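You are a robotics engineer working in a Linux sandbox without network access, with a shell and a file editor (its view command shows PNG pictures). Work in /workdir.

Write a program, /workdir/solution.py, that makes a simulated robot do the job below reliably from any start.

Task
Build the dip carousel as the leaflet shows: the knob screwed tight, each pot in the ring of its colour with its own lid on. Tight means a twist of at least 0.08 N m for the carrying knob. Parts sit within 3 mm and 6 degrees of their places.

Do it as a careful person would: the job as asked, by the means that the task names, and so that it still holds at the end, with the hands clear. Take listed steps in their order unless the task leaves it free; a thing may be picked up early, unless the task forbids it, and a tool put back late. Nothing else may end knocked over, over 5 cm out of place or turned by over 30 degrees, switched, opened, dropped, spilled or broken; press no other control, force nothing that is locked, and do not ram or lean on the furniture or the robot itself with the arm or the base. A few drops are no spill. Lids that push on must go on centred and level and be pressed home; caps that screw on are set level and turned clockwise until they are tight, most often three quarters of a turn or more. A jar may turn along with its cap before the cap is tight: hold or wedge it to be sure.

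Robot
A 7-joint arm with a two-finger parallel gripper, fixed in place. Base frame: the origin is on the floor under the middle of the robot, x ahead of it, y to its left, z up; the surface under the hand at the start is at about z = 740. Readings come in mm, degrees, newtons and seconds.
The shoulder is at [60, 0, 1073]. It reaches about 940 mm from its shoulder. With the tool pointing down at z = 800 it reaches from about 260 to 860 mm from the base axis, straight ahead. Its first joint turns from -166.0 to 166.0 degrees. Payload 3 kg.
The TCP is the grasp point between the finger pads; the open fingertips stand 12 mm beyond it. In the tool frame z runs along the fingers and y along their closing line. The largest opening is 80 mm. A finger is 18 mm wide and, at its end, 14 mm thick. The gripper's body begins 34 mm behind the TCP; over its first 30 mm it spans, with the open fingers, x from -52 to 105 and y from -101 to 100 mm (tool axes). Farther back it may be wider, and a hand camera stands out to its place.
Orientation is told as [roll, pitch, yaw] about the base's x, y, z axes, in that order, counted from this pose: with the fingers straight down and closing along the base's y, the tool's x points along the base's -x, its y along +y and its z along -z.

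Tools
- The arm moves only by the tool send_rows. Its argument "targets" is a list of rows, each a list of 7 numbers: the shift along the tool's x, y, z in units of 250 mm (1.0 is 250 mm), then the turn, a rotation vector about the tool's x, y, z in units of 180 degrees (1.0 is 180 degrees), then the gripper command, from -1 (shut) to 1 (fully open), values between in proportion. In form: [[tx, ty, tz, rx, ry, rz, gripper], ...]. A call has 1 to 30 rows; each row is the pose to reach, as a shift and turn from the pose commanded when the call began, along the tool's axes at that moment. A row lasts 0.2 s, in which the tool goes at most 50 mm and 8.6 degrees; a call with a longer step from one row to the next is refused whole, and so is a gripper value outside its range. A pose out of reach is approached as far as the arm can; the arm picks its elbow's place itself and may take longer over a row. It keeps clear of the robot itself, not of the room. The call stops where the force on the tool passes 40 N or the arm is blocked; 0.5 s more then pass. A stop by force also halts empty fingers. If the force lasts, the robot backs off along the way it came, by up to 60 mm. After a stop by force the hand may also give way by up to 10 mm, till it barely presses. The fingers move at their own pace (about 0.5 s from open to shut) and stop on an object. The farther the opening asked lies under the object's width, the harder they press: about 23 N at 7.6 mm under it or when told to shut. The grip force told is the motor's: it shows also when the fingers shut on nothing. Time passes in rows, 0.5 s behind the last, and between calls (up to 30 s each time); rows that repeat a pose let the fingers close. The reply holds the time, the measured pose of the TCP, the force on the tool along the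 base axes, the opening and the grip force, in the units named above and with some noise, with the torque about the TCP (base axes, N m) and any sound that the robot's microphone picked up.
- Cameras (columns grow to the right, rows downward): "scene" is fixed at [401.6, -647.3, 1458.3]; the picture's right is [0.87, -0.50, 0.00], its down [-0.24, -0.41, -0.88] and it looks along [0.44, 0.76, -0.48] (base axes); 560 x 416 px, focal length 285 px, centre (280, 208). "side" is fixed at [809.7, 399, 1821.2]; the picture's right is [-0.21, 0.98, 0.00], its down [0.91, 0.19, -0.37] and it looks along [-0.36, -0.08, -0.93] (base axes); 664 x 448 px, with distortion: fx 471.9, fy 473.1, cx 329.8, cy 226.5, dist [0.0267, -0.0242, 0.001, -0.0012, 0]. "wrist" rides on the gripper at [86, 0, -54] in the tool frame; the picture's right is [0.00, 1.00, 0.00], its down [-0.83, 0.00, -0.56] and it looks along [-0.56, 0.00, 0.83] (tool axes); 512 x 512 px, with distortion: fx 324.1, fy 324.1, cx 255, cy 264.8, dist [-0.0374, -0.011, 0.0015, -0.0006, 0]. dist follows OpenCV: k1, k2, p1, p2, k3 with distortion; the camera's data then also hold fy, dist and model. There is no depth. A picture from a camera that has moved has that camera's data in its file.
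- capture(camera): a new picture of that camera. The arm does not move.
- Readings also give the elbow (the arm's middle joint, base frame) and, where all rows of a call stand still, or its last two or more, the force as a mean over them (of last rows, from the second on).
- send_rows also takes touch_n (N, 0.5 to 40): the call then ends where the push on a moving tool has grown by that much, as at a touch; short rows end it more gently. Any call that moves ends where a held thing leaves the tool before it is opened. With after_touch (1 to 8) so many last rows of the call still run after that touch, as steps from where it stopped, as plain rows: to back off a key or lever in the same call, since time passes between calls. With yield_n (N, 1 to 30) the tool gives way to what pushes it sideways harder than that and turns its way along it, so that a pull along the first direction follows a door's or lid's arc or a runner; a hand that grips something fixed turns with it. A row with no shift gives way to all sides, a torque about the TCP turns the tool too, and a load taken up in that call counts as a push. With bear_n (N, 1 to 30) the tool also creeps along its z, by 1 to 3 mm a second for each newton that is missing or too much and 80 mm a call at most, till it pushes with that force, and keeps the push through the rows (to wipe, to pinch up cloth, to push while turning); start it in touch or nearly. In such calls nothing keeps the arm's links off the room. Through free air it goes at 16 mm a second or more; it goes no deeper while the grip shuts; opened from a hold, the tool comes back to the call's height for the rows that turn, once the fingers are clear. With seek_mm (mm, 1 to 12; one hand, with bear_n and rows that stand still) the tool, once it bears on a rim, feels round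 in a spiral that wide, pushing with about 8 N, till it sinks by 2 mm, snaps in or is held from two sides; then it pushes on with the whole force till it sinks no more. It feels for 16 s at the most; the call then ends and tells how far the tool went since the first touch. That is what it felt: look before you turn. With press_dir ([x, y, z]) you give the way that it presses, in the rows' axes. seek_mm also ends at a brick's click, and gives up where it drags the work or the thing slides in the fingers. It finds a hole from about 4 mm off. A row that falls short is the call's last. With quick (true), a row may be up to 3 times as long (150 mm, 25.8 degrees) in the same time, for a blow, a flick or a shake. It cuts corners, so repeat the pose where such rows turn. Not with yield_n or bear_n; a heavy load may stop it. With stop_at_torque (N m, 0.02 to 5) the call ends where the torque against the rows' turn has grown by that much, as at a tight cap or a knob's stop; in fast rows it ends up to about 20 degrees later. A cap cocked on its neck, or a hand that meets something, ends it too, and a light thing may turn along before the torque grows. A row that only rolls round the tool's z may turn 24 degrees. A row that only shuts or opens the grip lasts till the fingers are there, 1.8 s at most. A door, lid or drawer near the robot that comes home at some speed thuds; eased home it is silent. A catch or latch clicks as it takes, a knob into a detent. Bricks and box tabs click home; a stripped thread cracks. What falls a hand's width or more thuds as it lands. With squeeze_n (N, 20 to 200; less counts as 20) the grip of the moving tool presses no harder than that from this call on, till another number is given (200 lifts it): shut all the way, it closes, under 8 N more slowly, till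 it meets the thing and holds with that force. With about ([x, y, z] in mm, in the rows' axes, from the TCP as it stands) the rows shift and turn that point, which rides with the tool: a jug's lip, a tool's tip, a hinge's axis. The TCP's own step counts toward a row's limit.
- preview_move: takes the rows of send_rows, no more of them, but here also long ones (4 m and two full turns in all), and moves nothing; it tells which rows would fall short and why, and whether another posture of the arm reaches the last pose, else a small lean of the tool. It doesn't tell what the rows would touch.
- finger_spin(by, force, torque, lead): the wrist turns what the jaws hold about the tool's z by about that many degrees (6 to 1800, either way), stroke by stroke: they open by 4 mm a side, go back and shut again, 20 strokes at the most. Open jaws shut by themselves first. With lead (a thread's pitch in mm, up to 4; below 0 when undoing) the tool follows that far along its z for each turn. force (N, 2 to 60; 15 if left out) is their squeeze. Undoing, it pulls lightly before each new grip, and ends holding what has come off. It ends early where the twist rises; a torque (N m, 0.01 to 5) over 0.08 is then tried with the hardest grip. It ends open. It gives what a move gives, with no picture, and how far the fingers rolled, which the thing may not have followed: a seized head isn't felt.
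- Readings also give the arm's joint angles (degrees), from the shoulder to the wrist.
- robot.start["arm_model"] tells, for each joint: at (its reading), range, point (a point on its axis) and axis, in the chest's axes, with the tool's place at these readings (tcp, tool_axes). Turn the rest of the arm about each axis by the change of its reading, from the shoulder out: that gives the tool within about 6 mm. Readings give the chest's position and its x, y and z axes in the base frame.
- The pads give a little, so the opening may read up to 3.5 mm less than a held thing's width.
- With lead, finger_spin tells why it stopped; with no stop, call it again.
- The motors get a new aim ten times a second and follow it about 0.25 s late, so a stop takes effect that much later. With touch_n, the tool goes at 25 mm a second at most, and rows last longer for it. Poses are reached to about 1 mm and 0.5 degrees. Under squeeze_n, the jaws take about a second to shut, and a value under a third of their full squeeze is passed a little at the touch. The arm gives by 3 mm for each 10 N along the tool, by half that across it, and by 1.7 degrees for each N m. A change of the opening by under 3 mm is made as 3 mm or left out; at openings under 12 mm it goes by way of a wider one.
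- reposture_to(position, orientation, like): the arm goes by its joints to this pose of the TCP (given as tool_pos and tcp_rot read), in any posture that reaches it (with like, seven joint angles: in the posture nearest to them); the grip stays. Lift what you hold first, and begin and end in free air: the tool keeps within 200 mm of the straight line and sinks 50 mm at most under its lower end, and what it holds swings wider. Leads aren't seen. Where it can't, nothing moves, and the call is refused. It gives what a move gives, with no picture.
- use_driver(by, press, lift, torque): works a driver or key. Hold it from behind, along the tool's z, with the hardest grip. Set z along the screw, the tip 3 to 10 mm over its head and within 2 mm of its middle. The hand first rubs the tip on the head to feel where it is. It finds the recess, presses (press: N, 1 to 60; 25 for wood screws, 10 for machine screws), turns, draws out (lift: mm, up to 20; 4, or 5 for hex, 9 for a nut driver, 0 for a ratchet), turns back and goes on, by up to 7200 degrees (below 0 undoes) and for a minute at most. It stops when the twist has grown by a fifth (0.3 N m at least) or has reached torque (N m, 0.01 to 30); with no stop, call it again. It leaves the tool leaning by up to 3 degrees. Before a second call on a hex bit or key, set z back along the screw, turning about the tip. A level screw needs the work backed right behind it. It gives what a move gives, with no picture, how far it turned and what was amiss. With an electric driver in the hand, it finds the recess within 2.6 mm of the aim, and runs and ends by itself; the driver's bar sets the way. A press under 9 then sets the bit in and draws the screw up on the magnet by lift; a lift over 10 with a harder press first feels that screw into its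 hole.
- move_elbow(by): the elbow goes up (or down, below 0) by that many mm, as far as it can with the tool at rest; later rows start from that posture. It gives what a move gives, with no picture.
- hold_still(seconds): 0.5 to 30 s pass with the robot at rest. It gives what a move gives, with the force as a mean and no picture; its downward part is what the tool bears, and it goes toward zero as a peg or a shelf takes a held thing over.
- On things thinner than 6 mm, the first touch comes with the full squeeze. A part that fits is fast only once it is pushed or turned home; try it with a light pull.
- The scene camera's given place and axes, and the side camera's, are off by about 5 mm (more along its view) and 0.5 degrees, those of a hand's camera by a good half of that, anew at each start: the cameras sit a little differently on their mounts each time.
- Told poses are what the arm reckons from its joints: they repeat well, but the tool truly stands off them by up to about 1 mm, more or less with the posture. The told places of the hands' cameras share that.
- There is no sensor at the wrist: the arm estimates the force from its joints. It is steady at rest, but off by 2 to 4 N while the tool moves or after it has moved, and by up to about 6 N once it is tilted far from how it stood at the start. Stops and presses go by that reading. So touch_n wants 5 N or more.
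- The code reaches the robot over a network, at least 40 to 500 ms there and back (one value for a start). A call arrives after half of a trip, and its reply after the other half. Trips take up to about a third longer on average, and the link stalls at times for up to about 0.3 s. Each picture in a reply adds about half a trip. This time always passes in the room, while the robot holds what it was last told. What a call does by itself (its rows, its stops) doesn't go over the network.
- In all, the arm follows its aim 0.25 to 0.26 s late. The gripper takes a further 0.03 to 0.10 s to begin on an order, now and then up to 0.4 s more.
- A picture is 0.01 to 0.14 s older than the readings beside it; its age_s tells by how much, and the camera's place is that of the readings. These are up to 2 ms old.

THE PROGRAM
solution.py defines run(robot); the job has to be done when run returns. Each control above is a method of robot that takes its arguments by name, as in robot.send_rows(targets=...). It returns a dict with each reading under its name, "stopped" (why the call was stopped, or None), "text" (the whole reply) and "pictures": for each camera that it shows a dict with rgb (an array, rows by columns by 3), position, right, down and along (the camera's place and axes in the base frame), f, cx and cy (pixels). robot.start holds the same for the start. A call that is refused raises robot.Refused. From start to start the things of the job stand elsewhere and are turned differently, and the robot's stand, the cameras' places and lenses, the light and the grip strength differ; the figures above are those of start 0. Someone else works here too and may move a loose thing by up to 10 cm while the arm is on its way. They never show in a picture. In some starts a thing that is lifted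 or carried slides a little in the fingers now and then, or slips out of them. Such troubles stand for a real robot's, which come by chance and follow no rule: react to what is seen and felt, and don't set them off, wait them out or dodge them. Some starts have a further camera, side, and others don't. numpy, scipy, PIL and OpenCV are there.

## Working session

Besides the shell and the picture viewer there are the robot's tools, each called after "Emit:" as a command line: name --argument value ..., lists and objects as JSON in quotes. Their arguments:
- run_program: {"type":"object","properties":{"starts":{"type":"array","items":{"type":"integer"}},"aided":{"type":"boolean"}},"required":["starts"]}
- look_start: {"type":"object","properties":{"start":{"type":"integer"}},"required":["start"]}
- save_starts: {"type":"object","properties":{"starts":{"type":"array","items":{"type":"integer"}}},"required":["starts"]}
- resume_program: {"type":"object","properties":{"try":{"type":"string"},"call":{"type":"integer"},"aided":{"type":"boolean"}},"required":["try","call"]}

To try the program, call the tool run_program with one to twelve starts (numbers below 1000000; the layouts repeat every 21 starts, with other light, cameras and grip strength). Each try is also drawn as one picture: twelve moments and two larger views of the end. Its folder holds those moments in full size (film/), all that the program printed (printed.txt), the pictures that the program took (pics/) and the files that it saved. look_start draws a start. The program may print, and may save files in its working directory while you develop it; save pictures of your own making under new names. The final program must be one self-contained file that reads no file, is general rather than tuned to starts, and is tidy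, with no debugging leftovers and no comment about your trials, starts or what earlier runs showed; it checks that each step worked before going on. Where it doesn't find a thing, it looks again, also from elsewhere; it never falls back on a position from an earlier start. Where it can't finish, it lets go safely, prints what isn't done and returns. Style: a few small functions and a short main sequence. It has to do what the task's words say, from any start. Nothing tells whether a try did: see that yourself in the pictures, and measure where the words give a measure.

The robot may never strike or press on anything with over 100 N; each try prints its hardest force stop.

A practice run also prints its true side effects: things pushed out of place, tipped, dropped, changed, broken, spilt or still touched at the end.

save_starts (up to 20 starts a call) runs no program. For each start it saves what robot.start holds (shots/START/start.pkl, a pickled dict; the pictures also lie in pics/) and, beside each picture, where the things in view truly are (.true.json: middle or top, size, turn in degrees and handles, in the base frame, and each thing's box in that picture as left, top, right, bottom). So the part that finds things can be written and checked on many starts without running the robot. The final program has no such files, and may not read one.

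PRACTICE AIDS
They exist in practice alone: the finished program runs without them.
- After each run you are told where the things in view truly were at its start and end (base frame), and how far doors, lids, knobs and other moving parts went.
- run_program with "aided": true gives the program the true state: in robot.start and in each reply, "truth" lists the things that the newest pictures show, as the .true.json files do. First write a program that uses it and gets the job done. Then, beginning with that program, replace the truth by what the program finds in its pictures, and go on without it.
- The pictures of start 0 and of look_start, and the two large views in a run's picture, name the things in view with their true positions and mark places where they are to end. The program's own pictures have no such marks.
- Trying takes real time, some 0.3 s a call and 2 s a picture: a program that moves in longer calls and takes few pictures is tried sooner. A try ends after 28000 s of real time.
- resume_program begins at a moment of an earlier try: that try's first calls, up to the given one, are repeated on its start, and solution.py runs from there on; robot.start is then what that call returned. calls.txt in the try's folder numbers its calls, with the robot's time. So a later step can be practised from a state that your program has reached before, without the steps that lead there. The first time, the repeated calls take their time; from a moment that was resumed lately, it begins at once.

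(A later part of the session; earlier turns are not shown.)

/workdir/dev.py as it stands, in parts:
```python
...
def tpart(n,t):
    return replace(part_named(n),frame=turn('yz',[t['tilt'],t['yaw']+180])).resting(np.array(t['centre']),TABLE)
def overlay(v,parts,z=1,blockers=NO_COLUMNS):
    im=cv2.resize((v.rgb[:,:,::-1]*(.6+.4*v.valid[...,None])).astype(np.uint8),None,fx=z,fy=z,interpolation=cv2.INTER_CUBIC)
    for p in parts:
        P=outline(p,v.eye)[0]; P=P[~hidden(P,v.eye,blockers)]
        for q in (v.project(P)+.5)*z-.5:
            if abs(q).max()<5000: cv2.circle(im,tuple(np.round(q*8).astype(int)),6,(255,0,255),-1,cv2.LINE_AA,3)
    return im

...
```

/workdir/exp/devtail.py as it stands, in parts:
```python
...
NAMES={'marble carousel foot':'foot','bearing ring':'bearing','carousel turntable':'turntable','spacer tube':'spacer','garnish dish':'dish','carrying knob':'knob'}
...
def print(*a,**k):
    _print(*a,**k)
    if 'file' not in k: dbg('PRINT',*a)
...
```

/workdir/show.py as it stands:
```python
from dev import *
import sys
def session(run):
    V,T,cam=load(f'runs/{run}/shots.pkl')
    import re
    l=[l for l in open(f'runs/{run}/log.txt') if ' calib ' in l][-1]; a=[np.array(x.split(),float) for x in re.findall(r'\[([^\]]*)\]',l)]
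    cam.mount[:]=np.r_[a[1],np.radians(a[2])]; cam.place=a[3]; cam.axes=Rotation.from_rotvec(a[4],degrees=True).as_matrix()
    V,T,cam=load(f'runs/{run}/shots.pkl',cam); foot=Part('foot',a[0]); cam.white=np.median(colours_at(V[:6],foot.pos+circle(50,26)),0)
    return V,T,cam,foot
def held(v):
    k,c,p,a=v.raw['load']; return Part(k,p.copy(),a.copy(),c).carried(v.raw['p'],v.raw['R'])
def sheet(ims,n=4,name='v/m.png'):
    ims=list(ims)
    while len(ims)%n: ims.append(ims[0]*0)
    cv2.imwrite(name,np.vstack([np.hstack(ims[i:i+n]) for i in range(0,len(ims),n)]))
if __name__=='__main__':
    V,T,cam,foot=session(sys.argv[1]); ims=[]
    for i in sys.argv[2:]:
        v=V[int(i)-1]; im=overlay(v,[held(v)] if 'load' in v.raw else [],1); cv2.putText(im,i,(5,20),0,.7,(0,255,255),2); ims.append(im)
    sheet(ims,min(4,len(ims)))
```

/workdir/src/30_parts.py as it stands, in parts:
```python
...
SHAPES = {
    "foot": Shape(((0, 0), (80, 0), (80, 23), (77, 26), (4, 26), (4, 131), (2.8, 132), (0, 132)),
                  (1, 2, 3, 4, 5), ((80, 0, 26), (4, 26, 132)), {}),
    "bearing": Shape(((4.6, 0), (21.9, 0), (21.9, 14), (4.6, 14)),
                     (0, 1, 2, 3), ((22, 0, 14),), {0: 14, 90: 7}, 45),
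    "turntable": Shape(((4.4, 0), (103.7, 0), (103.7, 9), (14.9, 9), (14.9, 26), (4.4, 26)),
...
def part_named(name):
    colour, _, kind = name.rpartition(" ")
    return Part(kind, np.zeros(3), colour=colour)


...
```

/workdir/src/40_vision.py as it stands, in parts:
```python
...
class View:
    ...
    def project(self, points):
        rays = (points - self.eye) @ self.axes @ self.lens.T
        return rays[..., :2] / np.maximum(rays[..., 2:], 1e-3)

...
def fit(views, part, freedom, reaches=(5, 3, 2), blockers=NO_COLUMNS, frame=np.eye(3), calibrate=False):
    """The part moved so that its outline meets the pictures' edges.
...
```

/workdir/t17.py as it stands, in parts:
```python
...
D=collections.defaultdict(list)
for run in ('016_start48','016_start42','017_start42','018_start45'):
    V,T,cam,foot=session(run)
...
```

View /workdir/v/m.png

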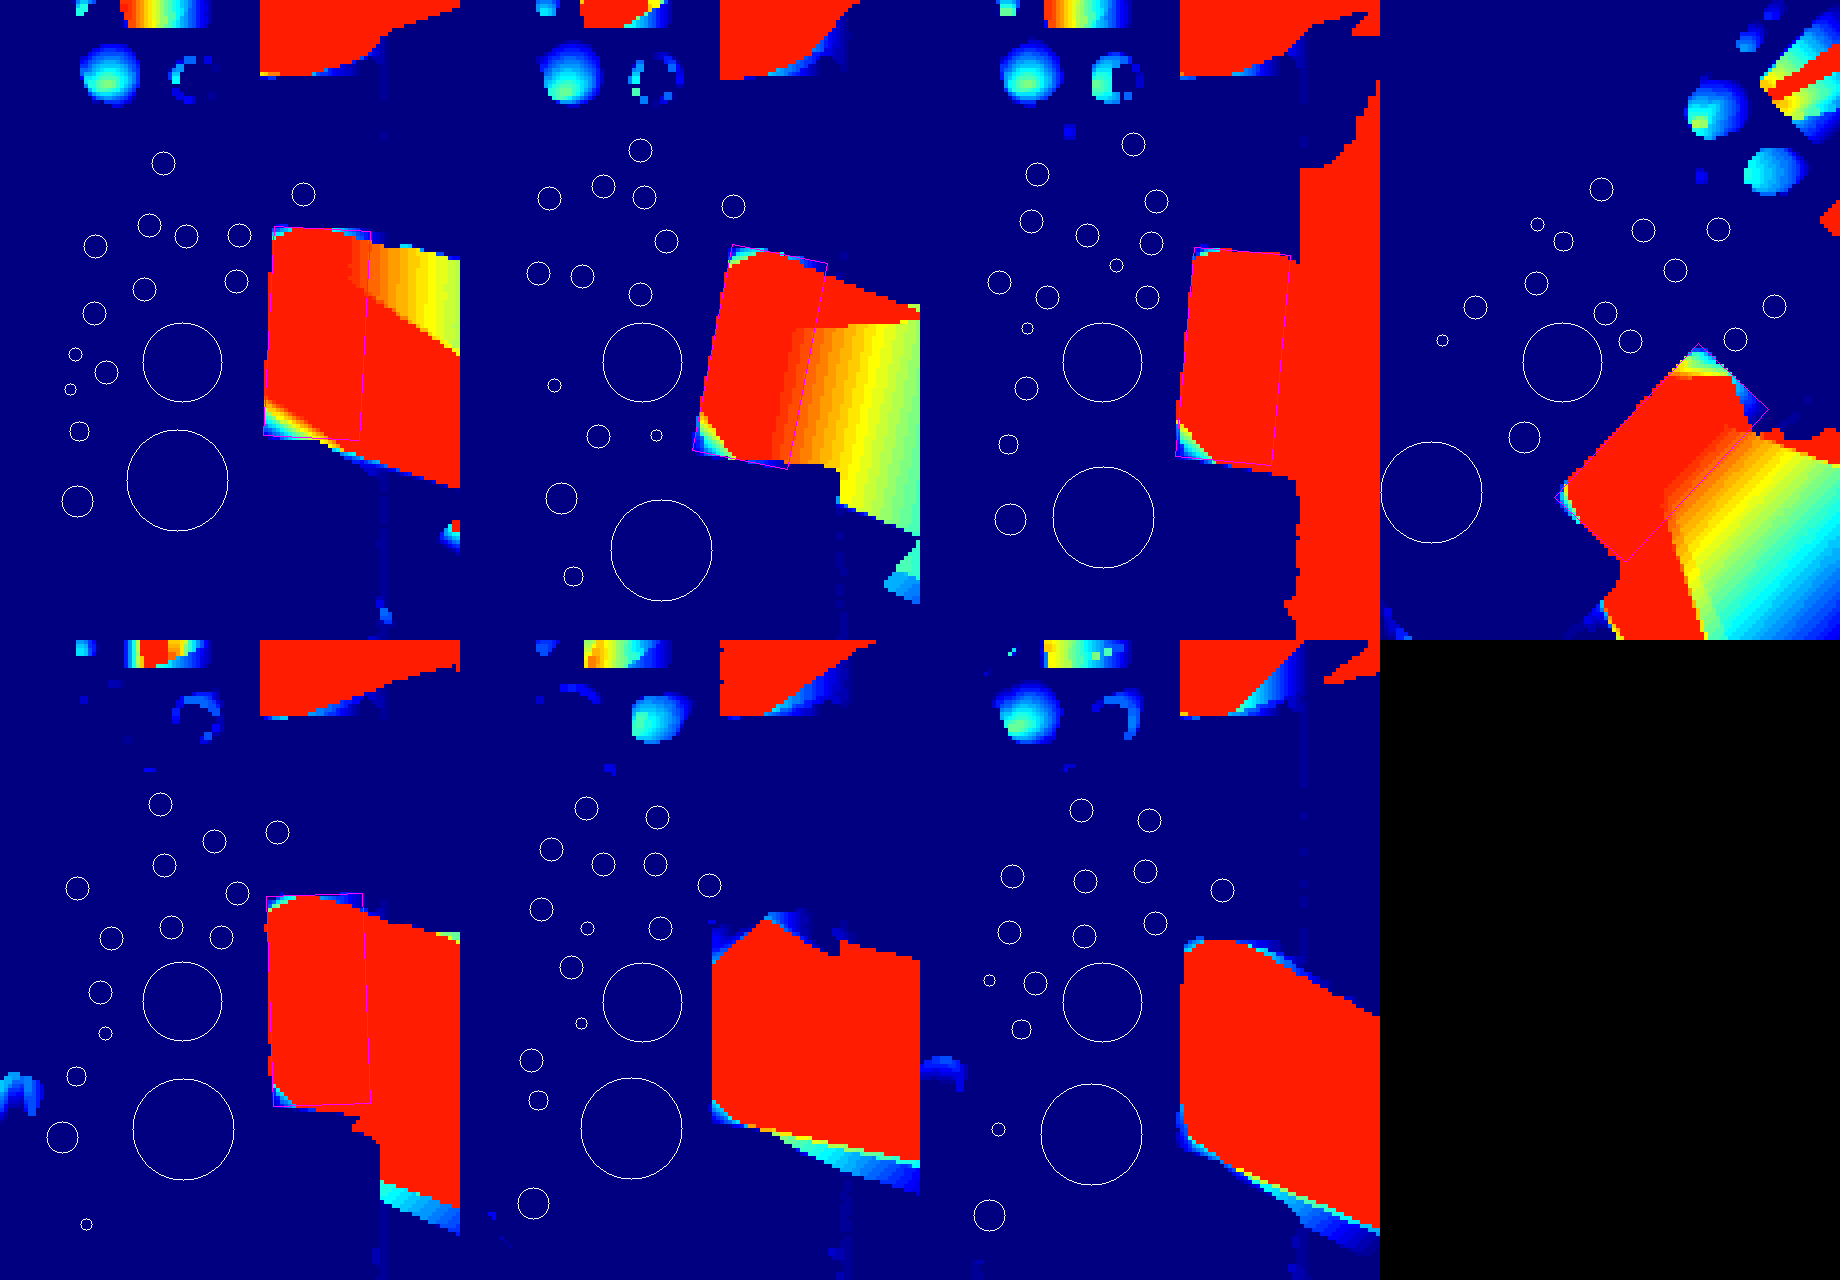

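```bash
cd /workdir && grep -n "knob\|PRINT\|park\|spin\|tighten\|turned\|grip" runs/020_start68/log.txt | sed -n '5,52p' | grep -v survey | cut -c1-250; grep -h "down knob\|turned\|pick knob\|parked" runs/020_start{63,67,70}/log.txt | cut -c1-230
```

```text
25:#129 p52 t265 grip 29.80 [0.19 -0.00 -0.13] q [29.70 72.10 10.00 54.60 0.00 35.80 -28.70] [36.48 -34.14]
33:#147 p56 t320 grip 25.40 [-0.13 -0.40 0.70] q [10.50 41.10 16.10 106.40 -18.30 35.00 -122.10] [33.54 -133.62]
41:#166 p60 t365 grip 64.40 [-0.54 0.38 0.62] q [49.40 71.90 7.70 51.30 -7.10 52.50 -14.40] [52.06 -17.63]
46:#178 p63 t391 costs knob 47.55 False
47:#178 p63 t391 pick knob yaw-az 6.75 tilt -25 r 578.89
48:#180 p64 t403 confirm knob 0.54 [1.25 2.41 0.00] [2.44 1.76 -0.20]
49:#183 p64 t408 grip 30.80 [0.50 -0.29 0.11] q [-1.60 39.20 14.00 129.60 22.40 -13.90 -31.20] [13.99 -17.78]
50:#187 p65 t420    load knob still 0.20 moved 0.42 [7.47 0.13 -2.34] -8.77 TRUE [1.88 0.51 -1.41] 0
51:#189 p65 t423 down knob [0 0] yaw-az 160.79 tilt 56.23 above end 9.36 [-1.40 2.30 2.10] q [33.00 37.50 -17.50 97.50 -125.50 11.90 -34.60] [19.63 -58.96] T[749, 240, 893] y180 t8
52:#191 p65 t426 down knob [1.80 0] yaw-az 160.75 tilt 56.23 above end 9.44 [-1.10 2.50 1.10] q [32.50 37.20 -17.10 97.60 -126.20 11.30 -34.30] [19.73 -58.44] T[748, 239, 893] y-180 t9
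53:#193 p65 t428 down knob [-1.80 0] yaw-az 160.84 tilt 56.23 above end 9.13 [-1.70 2.30 1.20] q [32.90 37.50 -17.70 97.40 -124.20 11.20 -35.80] [19.53 -59.49] T[749, 239, 893] y180 t9
54:#195 p65 t430 down knob [3.60 0] yaw-az 160.70 tilt 56.23 above end 9.53 [-1.80 1.80 1.50] q [32.90 37.00 -17.40 98.10 -124.60 11.50 -35.50] [19.83 -57.92] T[746, 238, 893] y180 t9
55:#197 p65 t432 down knob [-3.60 0] yaw-az 160.89 tilt 56.23 above end 6.74 [-2.30 1.30 0.20] q [32.10 38.10 -16.90 96.50 -125.40 11.20 -35.10] [19.43 -60.04] T[752, 240, 890] y-180 t8
56:#199 p65 t435 down knob [0 1.80] yaw-az 160.93 tilt 56.23 above end 8.62 [-0.80 2.10 1.20] q [32.40 37.40 -17.40 97.50 -124.00 10.90 -36.10] [19.56 -58.70] T[749, 237, 892] y180 t6
57:#201 p65 t437 down knob [0 -1.80] yaw-az 160.66 tilt 56.23 above end 5.25 [-0.30 1.90 2.60] q [32.30 37.80 -16.60 97.50 -125.60 12.40 -34.60] [19.70 -59.22] T[750, 240, 889] y180 t0
58:#203 p65 t440 down knob [5.40 0] yaw-az 160.65 tilt 56.23 above end 6.83 [4.60 2.50 0.50] q [32.50 37.10 -16.80 98.20 -124.60 11.80 -35.50] [19.93 -57.42] T[748, 240, 890] y179 t8
59:#205 p65 t442 down knob [-5.40 0] yaw-az 160.93 tilt 56.23 above end 5.83 [-4.30 2.20 1.20] q [31.60 37.90 -16.30 96.90 -125.30 11.10 -35.30] [19.34 -60.59] T[751, 240, 889] y179 t2
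60:#205 p65 t442 PRINT the knob does not go in
62:#206 p65 t449 PRINT the arm did not get to its pose (out of reach)
64:#209 p65 t455 parked [531.45 498.65 760.56] 6.24 50 [0.84 0.82 5.37]
66:#216 p67 t471 costs knob 0.48 False
67:#216 p67 t471 pick knob yaw-az 43.39 tilt 0 r 686.23
68:#219 p68 t481 confirm knob 0.46 [-2.40 5.96 0.00] [0.05 0.61 0.50]
69:#222 p68 t486 grip 31.00 [0.35 0.39 0.30] q [40.90 49.30 7.10 91.00 -8.60 40.40 -37.60] [39.71 -42.91]
70:#225 p69 t492    load knob still 0.36 moved 0.44 [1.62 0.11 -1.46] 1.20 TRUE [0.82 0.16 0.50] 0
71:#227 p69 t496 down knob [0 0] yaw-az 70.82 tilt 0.30 above end 0.60 [-0.40 2.30 2.80] q [15.30 43.50 5.40 79.70 -4.60 57.10 -68.70] [57.33 -70.58] T[750, 240, 889] y120 t0
72:#228 p69 t501 turned None [-0.50 1.80 1.50] T[750, 240, 889] y59 t0
74:#235 p71 t516 inspect knob 0.54 [-0.37 -0.06 -0.01] 0.23 T[750, 240, 889] y59 t0
75:#239 p71 t568 spin None [750.50 240.50 896.60] 63.90 0.60 48.00 T[750, 240, 887] y-121 t0
76:#241 p71 t611 spin None [750.70 240.70 894.60] 63.50 -0.00 48.10 T[750, 240, 885] y57 t0
77:#243 p71 t653 spin None [750.10 239.60 891.70] 63.20 -0.10 48.20 T[750, 240, 883] y-124 t0
78:#245 p71 t692 STOP finger_spin the twist at the wrist rose to the torque asked for [750.60 240.40 890.60] 48.40
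79:#245 p71 t692 spin the twist at the wrist rose to the torque asked for [750.60 240.40 890.60] -3.30 0.30 48.40 T[750, 240, 881] y120 t0
81:#250 p73 t704 inspect knob 0.55 [-0.30 0.08 -7.25] 0.23 T[750, 240, 881] y120 t0
83:#254 p73 t716 tighten stopped in row 3: the torque grew by the amount asked; the commanded pose is now the measured one -1.25 [-0.22 0.15 0.04] T[750, 240, 881] y120 t0
87:#261 p74 t731 grip 47.50 [-0.09 0.52 -0.40] q [-7.10 52.60 5.20 82.60 -5.70 45.00 -40.00] [44.99 -42.87]
95:#278 p78 t773 grip 47.80 [0.19 0.16 0.00] q [-0.50 55.60 10.30 77.40 -11.30 48.00 -56.80] [47.33 -62.70]
104:#296 p82 t816 grip 47.00 [0.09 -0.09 0.50] q [-23.10 34.70 8.60 120.20 25.00 18.50 -79.30] [20.88 -83.98]
112:#313 p86 t856 grip 47.00 [-0.23 0.26 -0.30] q [-8.40 50.80 -2.40 89.80 20.40 27.80 -46.90] [27.25 -44.14]
120:#330 p90 t896 grip 47.80 [-0.31 0.51 0.30] q [5.80 27.10 -11.10 133.00 14.00 21.00 -57.20] [20.21 -47.26]
128:#348 p94 t940 grip 13.60 [0.05 0.59 0.23] q [6.50 76.40 -13.30 43.10 15.40 51.50 -4.20] [51.22 0.49]
138:#365 p98 t979 grip 13.80 [-0.03 0.21 -0.40] q [34.20 36.30 3.00 116.80 -3.80 27.00 -40.10] [27.05 -42.61]
148:#383 p102 t1016 grip 13.60 [0.18 0.31 0.00] q [25.80 35.00 -7.60 119.70 10.30 26.00 -39.40] [25.50 -32.66]
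157:#402 p106 t1058 grip 13.70 [-0.53 0.27 -0.10] q [21.90 27.30 -12.60 136.40 18.70 17.80 -57.20] [16.68 -43.71]
166:#420 p110 t1097 grip 13.80 [0.35 -0.08 -0.30] q [11.70 40.50 -14.70 110.30 18.50 31.70 -55.30] [29.95 -43.34]
183:#438 p115 t1137 PRINT The carousel is built.
#179 p63 t442 pick knob yaw-az -70.43 tilt 0 r 498.44
#189 p64 t470 parked [436.47 560.64 755.80] 90.00 -0.10 [-0.38 0.20 0.30]
#191 p64 t472 pick knob yaw-az 63.16 tilt 40 r 679.55
#201 p66 t494 down knob [0 0] yaw-az 81.85 tilt -49.90 above end 0.99 [0.30 2.10 3.60] q [-41.30 56.40 65.20 113.80 0.60 42.30 -97.50] [63.29 -130.39] T[600, 290, 889] y-85 t0
#202 p66 t498 turned None [1.60 3.20 1.50] T[600, 290, 889] y-144 t0
#123 p39 t288 pick knob yaw-az 25.64 tilt -30 r 486.43
#135 p41 t317 down knob [0 0] yaw-az 123.93 tilt 50.58 above end 10.73 [-0.60 -0.20 1.60] q [104.90 63.00 -66.50 116.80 16.40 17.20 -112.40] [44.56 -58.22] T[597, 390, 893] y160 t8
#137 p41 t319 down knob [1.80 0] yaw-az 123.80 tilt 50.58 above end 9.85 [-1.00 -0.40 -0.40] q [105.20 63.30 -66.60 116.90 16.10 17.30 -111.60] [44.65 -58.09] T[596, 391, 892] y159 t4
#139 p41 t321 down knob [-1.80 0] yaw-az 124.06 tilt 50.58 above end 9.83 [-0.30 0.30 -0.80] q [104.30 62.60 -66.10 116.60 15.60 16.90 -112.30] [44.47 -58.35] T[599, 390, 892] y160 t4
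#141 p41 t324 down knob [3.60 0] yaw-az 123.67 tilt 50.58 above end 9.54 [-1.70 -0.10 0.70] q [105.20 62.90 -66.40 117.00 15.60 17.00 -110.90] [44.75 -57.97] T[595, 392, 892] y159 t1
#143 p41 t326 down knob [-3.60 0] yaw-az 124.19 tilt 50.58 above end 6.43 [-4.70 -0.40 0.80] q [103.90 62.70 -65.70 116.60 15.00 16.40 -111.50] [44.37 -58.48] T[600, 390, 889] y160 t0
#145 p41 t328 down knob [0 1.80] yaw-az 124.02 tilt 50.58 above end 6.36 [2.60 4.50 -1.10] q [104.20 63.10 -65.90 116.70 14.80 16.30 -110.70] [44.48 -58.08] T[600, 390, 889] y159 t0
#147 p41 t331 down knob [0 -1.80] yaw-az 123.85 tilt 50.58 above end 6.42 [3.20 -0.20 -0.50] q [104.00 62.60 -65.80 116.50 14.70 16.90 -110.40] [44.64 -58.36] T[599, 390, 889] y159 t1
#149 p41 t333 down knob [5.40 0] yaw-az 123.54 tilt 50.58 above end 7.87 [3.30 -0.60 -2.40] q [104.80 62.80 -66.10 117.20 14.10 16.10 -110.00] [44.84 -57.84] T[598, 391, 890] y160 t8
#151 p41 t336 down knob [-5.40 0] yaw-az 124.32 tilt 50.58 above end 8.53 [-0.70 0.20 -1.10] q [103.60 62.10 -65.70 116.50 13.70 16.60 -110.40] [44.28 -58.60] T[601, 390, 891] y159 t5
#154 p41 t343 parked [393.59 527.41 759.51] 0.06 50.58 [0.37 -0.16 6.93]
#163 p43 t365 pick knob yaw-az 42.31 tilt 0 r 624.05
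#175 p45 t394 down knob [0 0] yaw-az 74.21 tilt -0.20 above end -0.00 [-1.10 -3.50 0.40] q [30.00 31.80 6.50 100.10 -4.60 48.30 -71.60] [48.63 -74.42] T[600, 390, 889] y172 t0
#176 p45 t399 turned None [-4.00 -3.80 -2.10] T[600, 390, 889] y112 t0
#122 p39 t284 pick knob yaw-az 99.26 tilt 30 r 704.35
#133 p41 t314 down knob [0 0] yaw-az 90.06 tilt -59.80 above end 0.70 [-1.60 -2.50 0.20] q [-27.50 69.50 62.70 87.50 1.60 61.80 -103.40] [80.69 -129.50] T[650, 340, 889] y-59 t0
#134 p41 t319 turned None [-3.00 -0.40 1.10] T[650, 340, 889] y-119 t0
#211 p54 t665 parked [477.50 448.37 762.00] 0.00 -19.90 [0.17 0.79 0.20]
```

```bash
cd /workdir && grep -h "confirm knob\|load knob" runs/020_start{63,67,70}/log.txt | cut -c1-230; cat > t25.py <<'E'
from show import *
ims=[]
for a in sys.argv[1:]:
    run,i=a.split(':'); V,T,cam,foot=session(run); v=V[int(i)-1]
    if 'load' in v.raw: p=held(v)
    else:
        t=[t for t in v.raw['truth'] if t['name']=='carrying knob'][0]; p=tpart('knob',t)
    c=(v.project(p.centre)*4).astype(int); 
    for parts in ([],[p]):
        im=cv2.copyMakeBorder(overlay(v,parts,4),250,250,250,250,0); im=im[c[1]:c[1]+500,c[0]:c[0]+500]; ims.append((255*(im/255.)**0.6).astype(np.uint8))
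sheet(ims,4)
E
python t25.py 020_start68:64 020_start68:65 020_start67:40 020_start67:41 020_start70:40 020_start70:41
```

```text
#181 p64 t450 confirm knob 0.51 [0.27 0.19 0.00] [-0.62 0.09 -0.20]
#193 p65 t477 confirm knob 0.59 [-3.45 -1.70 0.00] [-0.98 0.94 0.80]
#199 p66 t490    load knob still 0.54 moved 0.55 [0.71 -0.09 -0.32] 0.30 TRUE [0.37 -0.46 0.16] 0
#126 p40 t299 confirm knob 0.48 [0.27 1.50 0.00] [-0.11 1.20 -0.20]
#133 p41 t313    load knob still 0.17 moved 0.60 [8.28 0.03 -2.13] -9.42 TRUE [0.90 0.32 -0.32] 0
#167 p44 t379 confirm knob 0.50 [-4.79 1.15 0.00] [-0.20 -0.44 0.50]
#173 p45 t390    load knob still 0.33 moved 0.43 [1.40 0.01 -1.86] 1.98 TRUE [-0.59 -0.37 -0.10] 0
#125 p40 t299 confirm knob 0.53 [-0.20 0.10 0.00] [-1.11 0.34 -0.20]
#131 p41 t311    load knob still 0.60 moved 0.61 [-0.20 0.03 -0.28] -0.49 TRUE [0.71 -0.05 -0.63] 0
```

View /workdir/v/m.png

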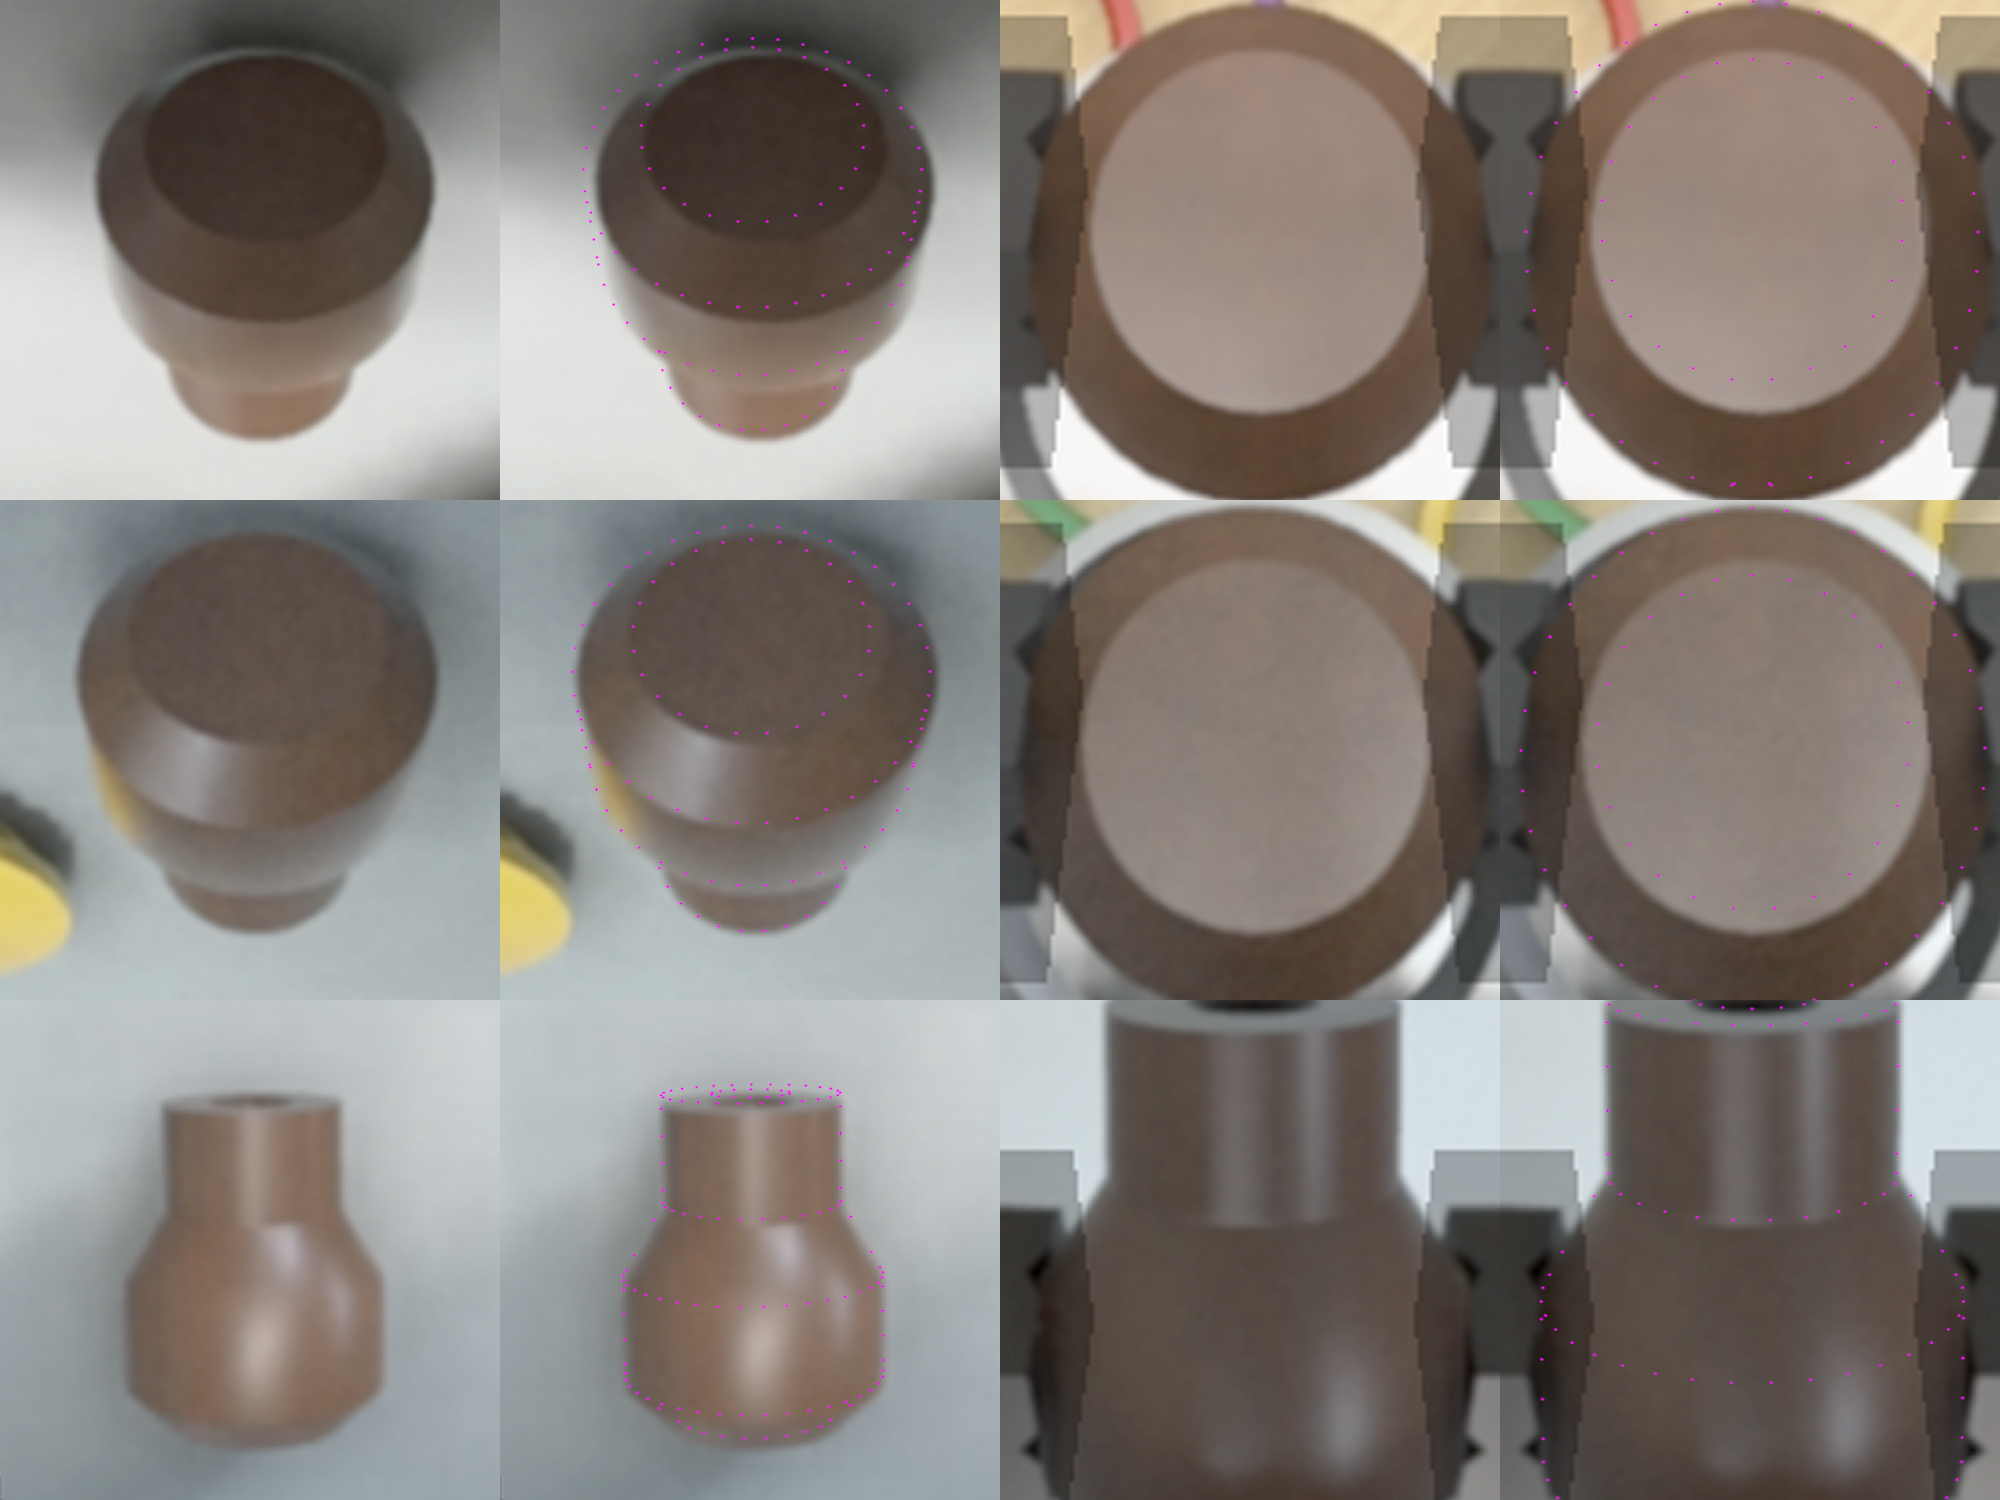

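```bash
cd /workdir && cat > t26.py <<'E'
from show import *
import re
from scipy.optimize import least_squares
runs=['020_start63','020_start67','020_start68','020_start70','016_start48','017_start42']
data={}
for run in runs:
    try: V,T,cam,foot=session(run)
    except Exception as e: print(run,e); continue
    for l in open(f'runs/{run}/log.txt'):
        m=re.match(r'#\d+ p(\d+) t\d+\s+(load|confirm|inspect) ([a-z ]+?) (still|\d)',l)
        if not m: continue
        i,what,n=int(m[1])-1,m[2],m[3]; v=V[i]
        if what=='load': data.setdefault(part_named(n).kind,[]).append(([v],held(v),'load'))
        else:
            t=[t for t in v.raw['truth'] if NAMES.get(t['name'])==n]
            if not t or (what=='inspect' and float(l.split(n)[1].split()[0])<0.35): continue
            p=tpart(n,t[0]); p=replace(p,pos=p.pos+np.array(t[0]['centre'])-p.centre)
            data.setdefault(p.kind,[]).append(([v] if what=='confirm' else V[i-1:i+1],p,what))
for kind in sys.argv[1:]:
    sh=SHAPES[kind]; prof=np.array(sh.profile,float); D=data[kind][:40]
    def score(prof):
        SHAPES[kind]=replace(sh,profile=tuple(map(tuple,prof)))
        return np.mean([fit(vs,p,(1,1,0.7,1,1,3),(4,3,2)).support for vs,p,w in D])
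    best=score(prof); print(kind,len(D),'start',round(best,3))
    for rnd in range(2):
        for ax in (0,1):
            for val in sorted(set(prof[list(sh.rims),ax])):
                if val==0: continue
                sel=prof[:,ax]==val
                for d in (0.4,-0.4):
                    for _ in range(4):
                        q=prof.copy(); q[sel,ax]+=d*(0.5 if rnd else 1); s=score(q)
                        if s>best+0.002: best,prof=s,q
                        else: break
        print('  ',round(best,3),np.round(prof,1).tolist())
    SHAPES[kind]=sh
E
python t26.py knob bearing spacer dish > v/a.txt & python t26.py lid pot; wait; cat v/a.txt
```

```text
Still running in the background as job /tmp/bash_jobs.1000/e3413aea2900 (pid 4254).
```

```bash
cat /tmp/bash_jobs.1000/e3413aea2900/stdout /tmp/bash_jobs.1000/e3413aea2900/stderr
```

```text
lid 40 start 0.54
   0.546 [[0.0, 0.0], [19.6, 0.0], [19.6, 6.0], [25.0, 6.0], [25.0, 9.2], [7.0, 14.8], [7.0, 26.8], [5.0, 29.4], [0.0, 29.4]]
   0.546 [[0.0, 0.0], [19.6, 0.0], [19.6, 6.0], [25.0, 6.0], [25.0, 9.2], [7.0, 14.8], [7.0, 26.8], [5.0, 29.4], [0.0, 29.4]]
pot 40 start 0.631
   0.631 [[0.0, 0.0], [24.0, 0.0], [24.0, 44.0], [21.6, 44.0], [21.6, 3.0], [0.0, 3.0]]
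   0.631 [[0.0, 0.0], [24.0, 0.0], [24.0, 44.0], [21.6, 44.0], [21.6, 3.0], [0.0, 3.0]]
```

```bash
cd /workdir; cat v/a.txt; pgrep -af t26; nproc; uptime
```

```text
2
 03:14:42 up  3:16,  0 users,  load average: 0.62, 2.62, 2.36
```

```bash
cd /workdir; free -g | head -2; sed -i 's/^for kind in sys.argv\[1:\]:/del V\nfor kind in sys.argv[1:]:/; s/D=data\[kind\]\[:40\]/D=data[kind][:24]/' t26.py; OMP_NUM_THREADS=1 timeout 560 python -u t26.py knob bearing spacer dish
```

```text
               total        used        free      shared  buff/cache   available
Mem:               3           0           3           0           0           3Traceback (most recent call last):
  File "/workdir/t26.py", line 25, in <module>
    best=score(prof); print(kind,len(D),'start',round(best,3))
  File "/workdir/t26.py", line 24, in score
    return np.mean([fit(vs,p,(1,1,0.7,1,1,3),(4,3,2)).support for vs,p,w in D])
                    ~~~^^^^^^^^^^^^^^^^^^^^^^^^^^^^^^
  File "<string>", line 547, in fit
  File "<string>", line 482, in frames
  File "<string>", line 289, in centre
  File "<string>", line 285, in axis
IndexError: too many indices for array: array is 1-dimensional, but 2 were indexed
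```

```bash
cd /workdir; sed -i "s/,'016_start48'//" t26.py; OMP_NUM_THREADS=1 timeout 560 python -u t26.py knob bearing spacer dish
```

```text
knob 24 start 0.459
   0.535 [[4.8, 0.0], [10.8, 0.0], [10.8, 13.2], [15.8, 20.8], [15.8, 34.2], [10.9, 39.4], [0.0, 39.4], [0.0, 16.0], [4.8, 16.0]]
   0.556 [[4.8, 0.0], [10.8, 0.0], [10.8, 13.2], [16.0, 20.8], [16.0, 34.2], [11.1, 39.2], [0.0, 39.2], [0.0, 16.0], [4.8, 16.0]]
bearing 15 start 0.67
   0.682 [[5.0, 0.0], [21.9, 0.0], [21.9, 14.0], [5.0, 14.0]]
   0.682 [[5.0, 0.0], [21.9, 0.0], [21.9, 14.0], [5.0, 14.0]]
spacer 15 start 0.531
   0.567 [[5.2, 0.0], [12.9, 0.0], [12.9, 50.0], [5.2, 50.0]]
   0.567 [[5.2, 0.0], [12.9, 0.0], [12.9, 50.0], [5.2, 50.0]]
dish 16 start 0.609
   0.624 [[4.8, 0.0], [30.1, 0.0], [32.9, 14.0], [29.8, 14.0], [27.2, 4.7], [4.8, 4.7]]
   0.629 [[4.8, 0.0], [29.9, 0.0], [32.9, 14.0], [29.8, 14.0], [27.0, 4.7], [4.8, 4.7]]
```

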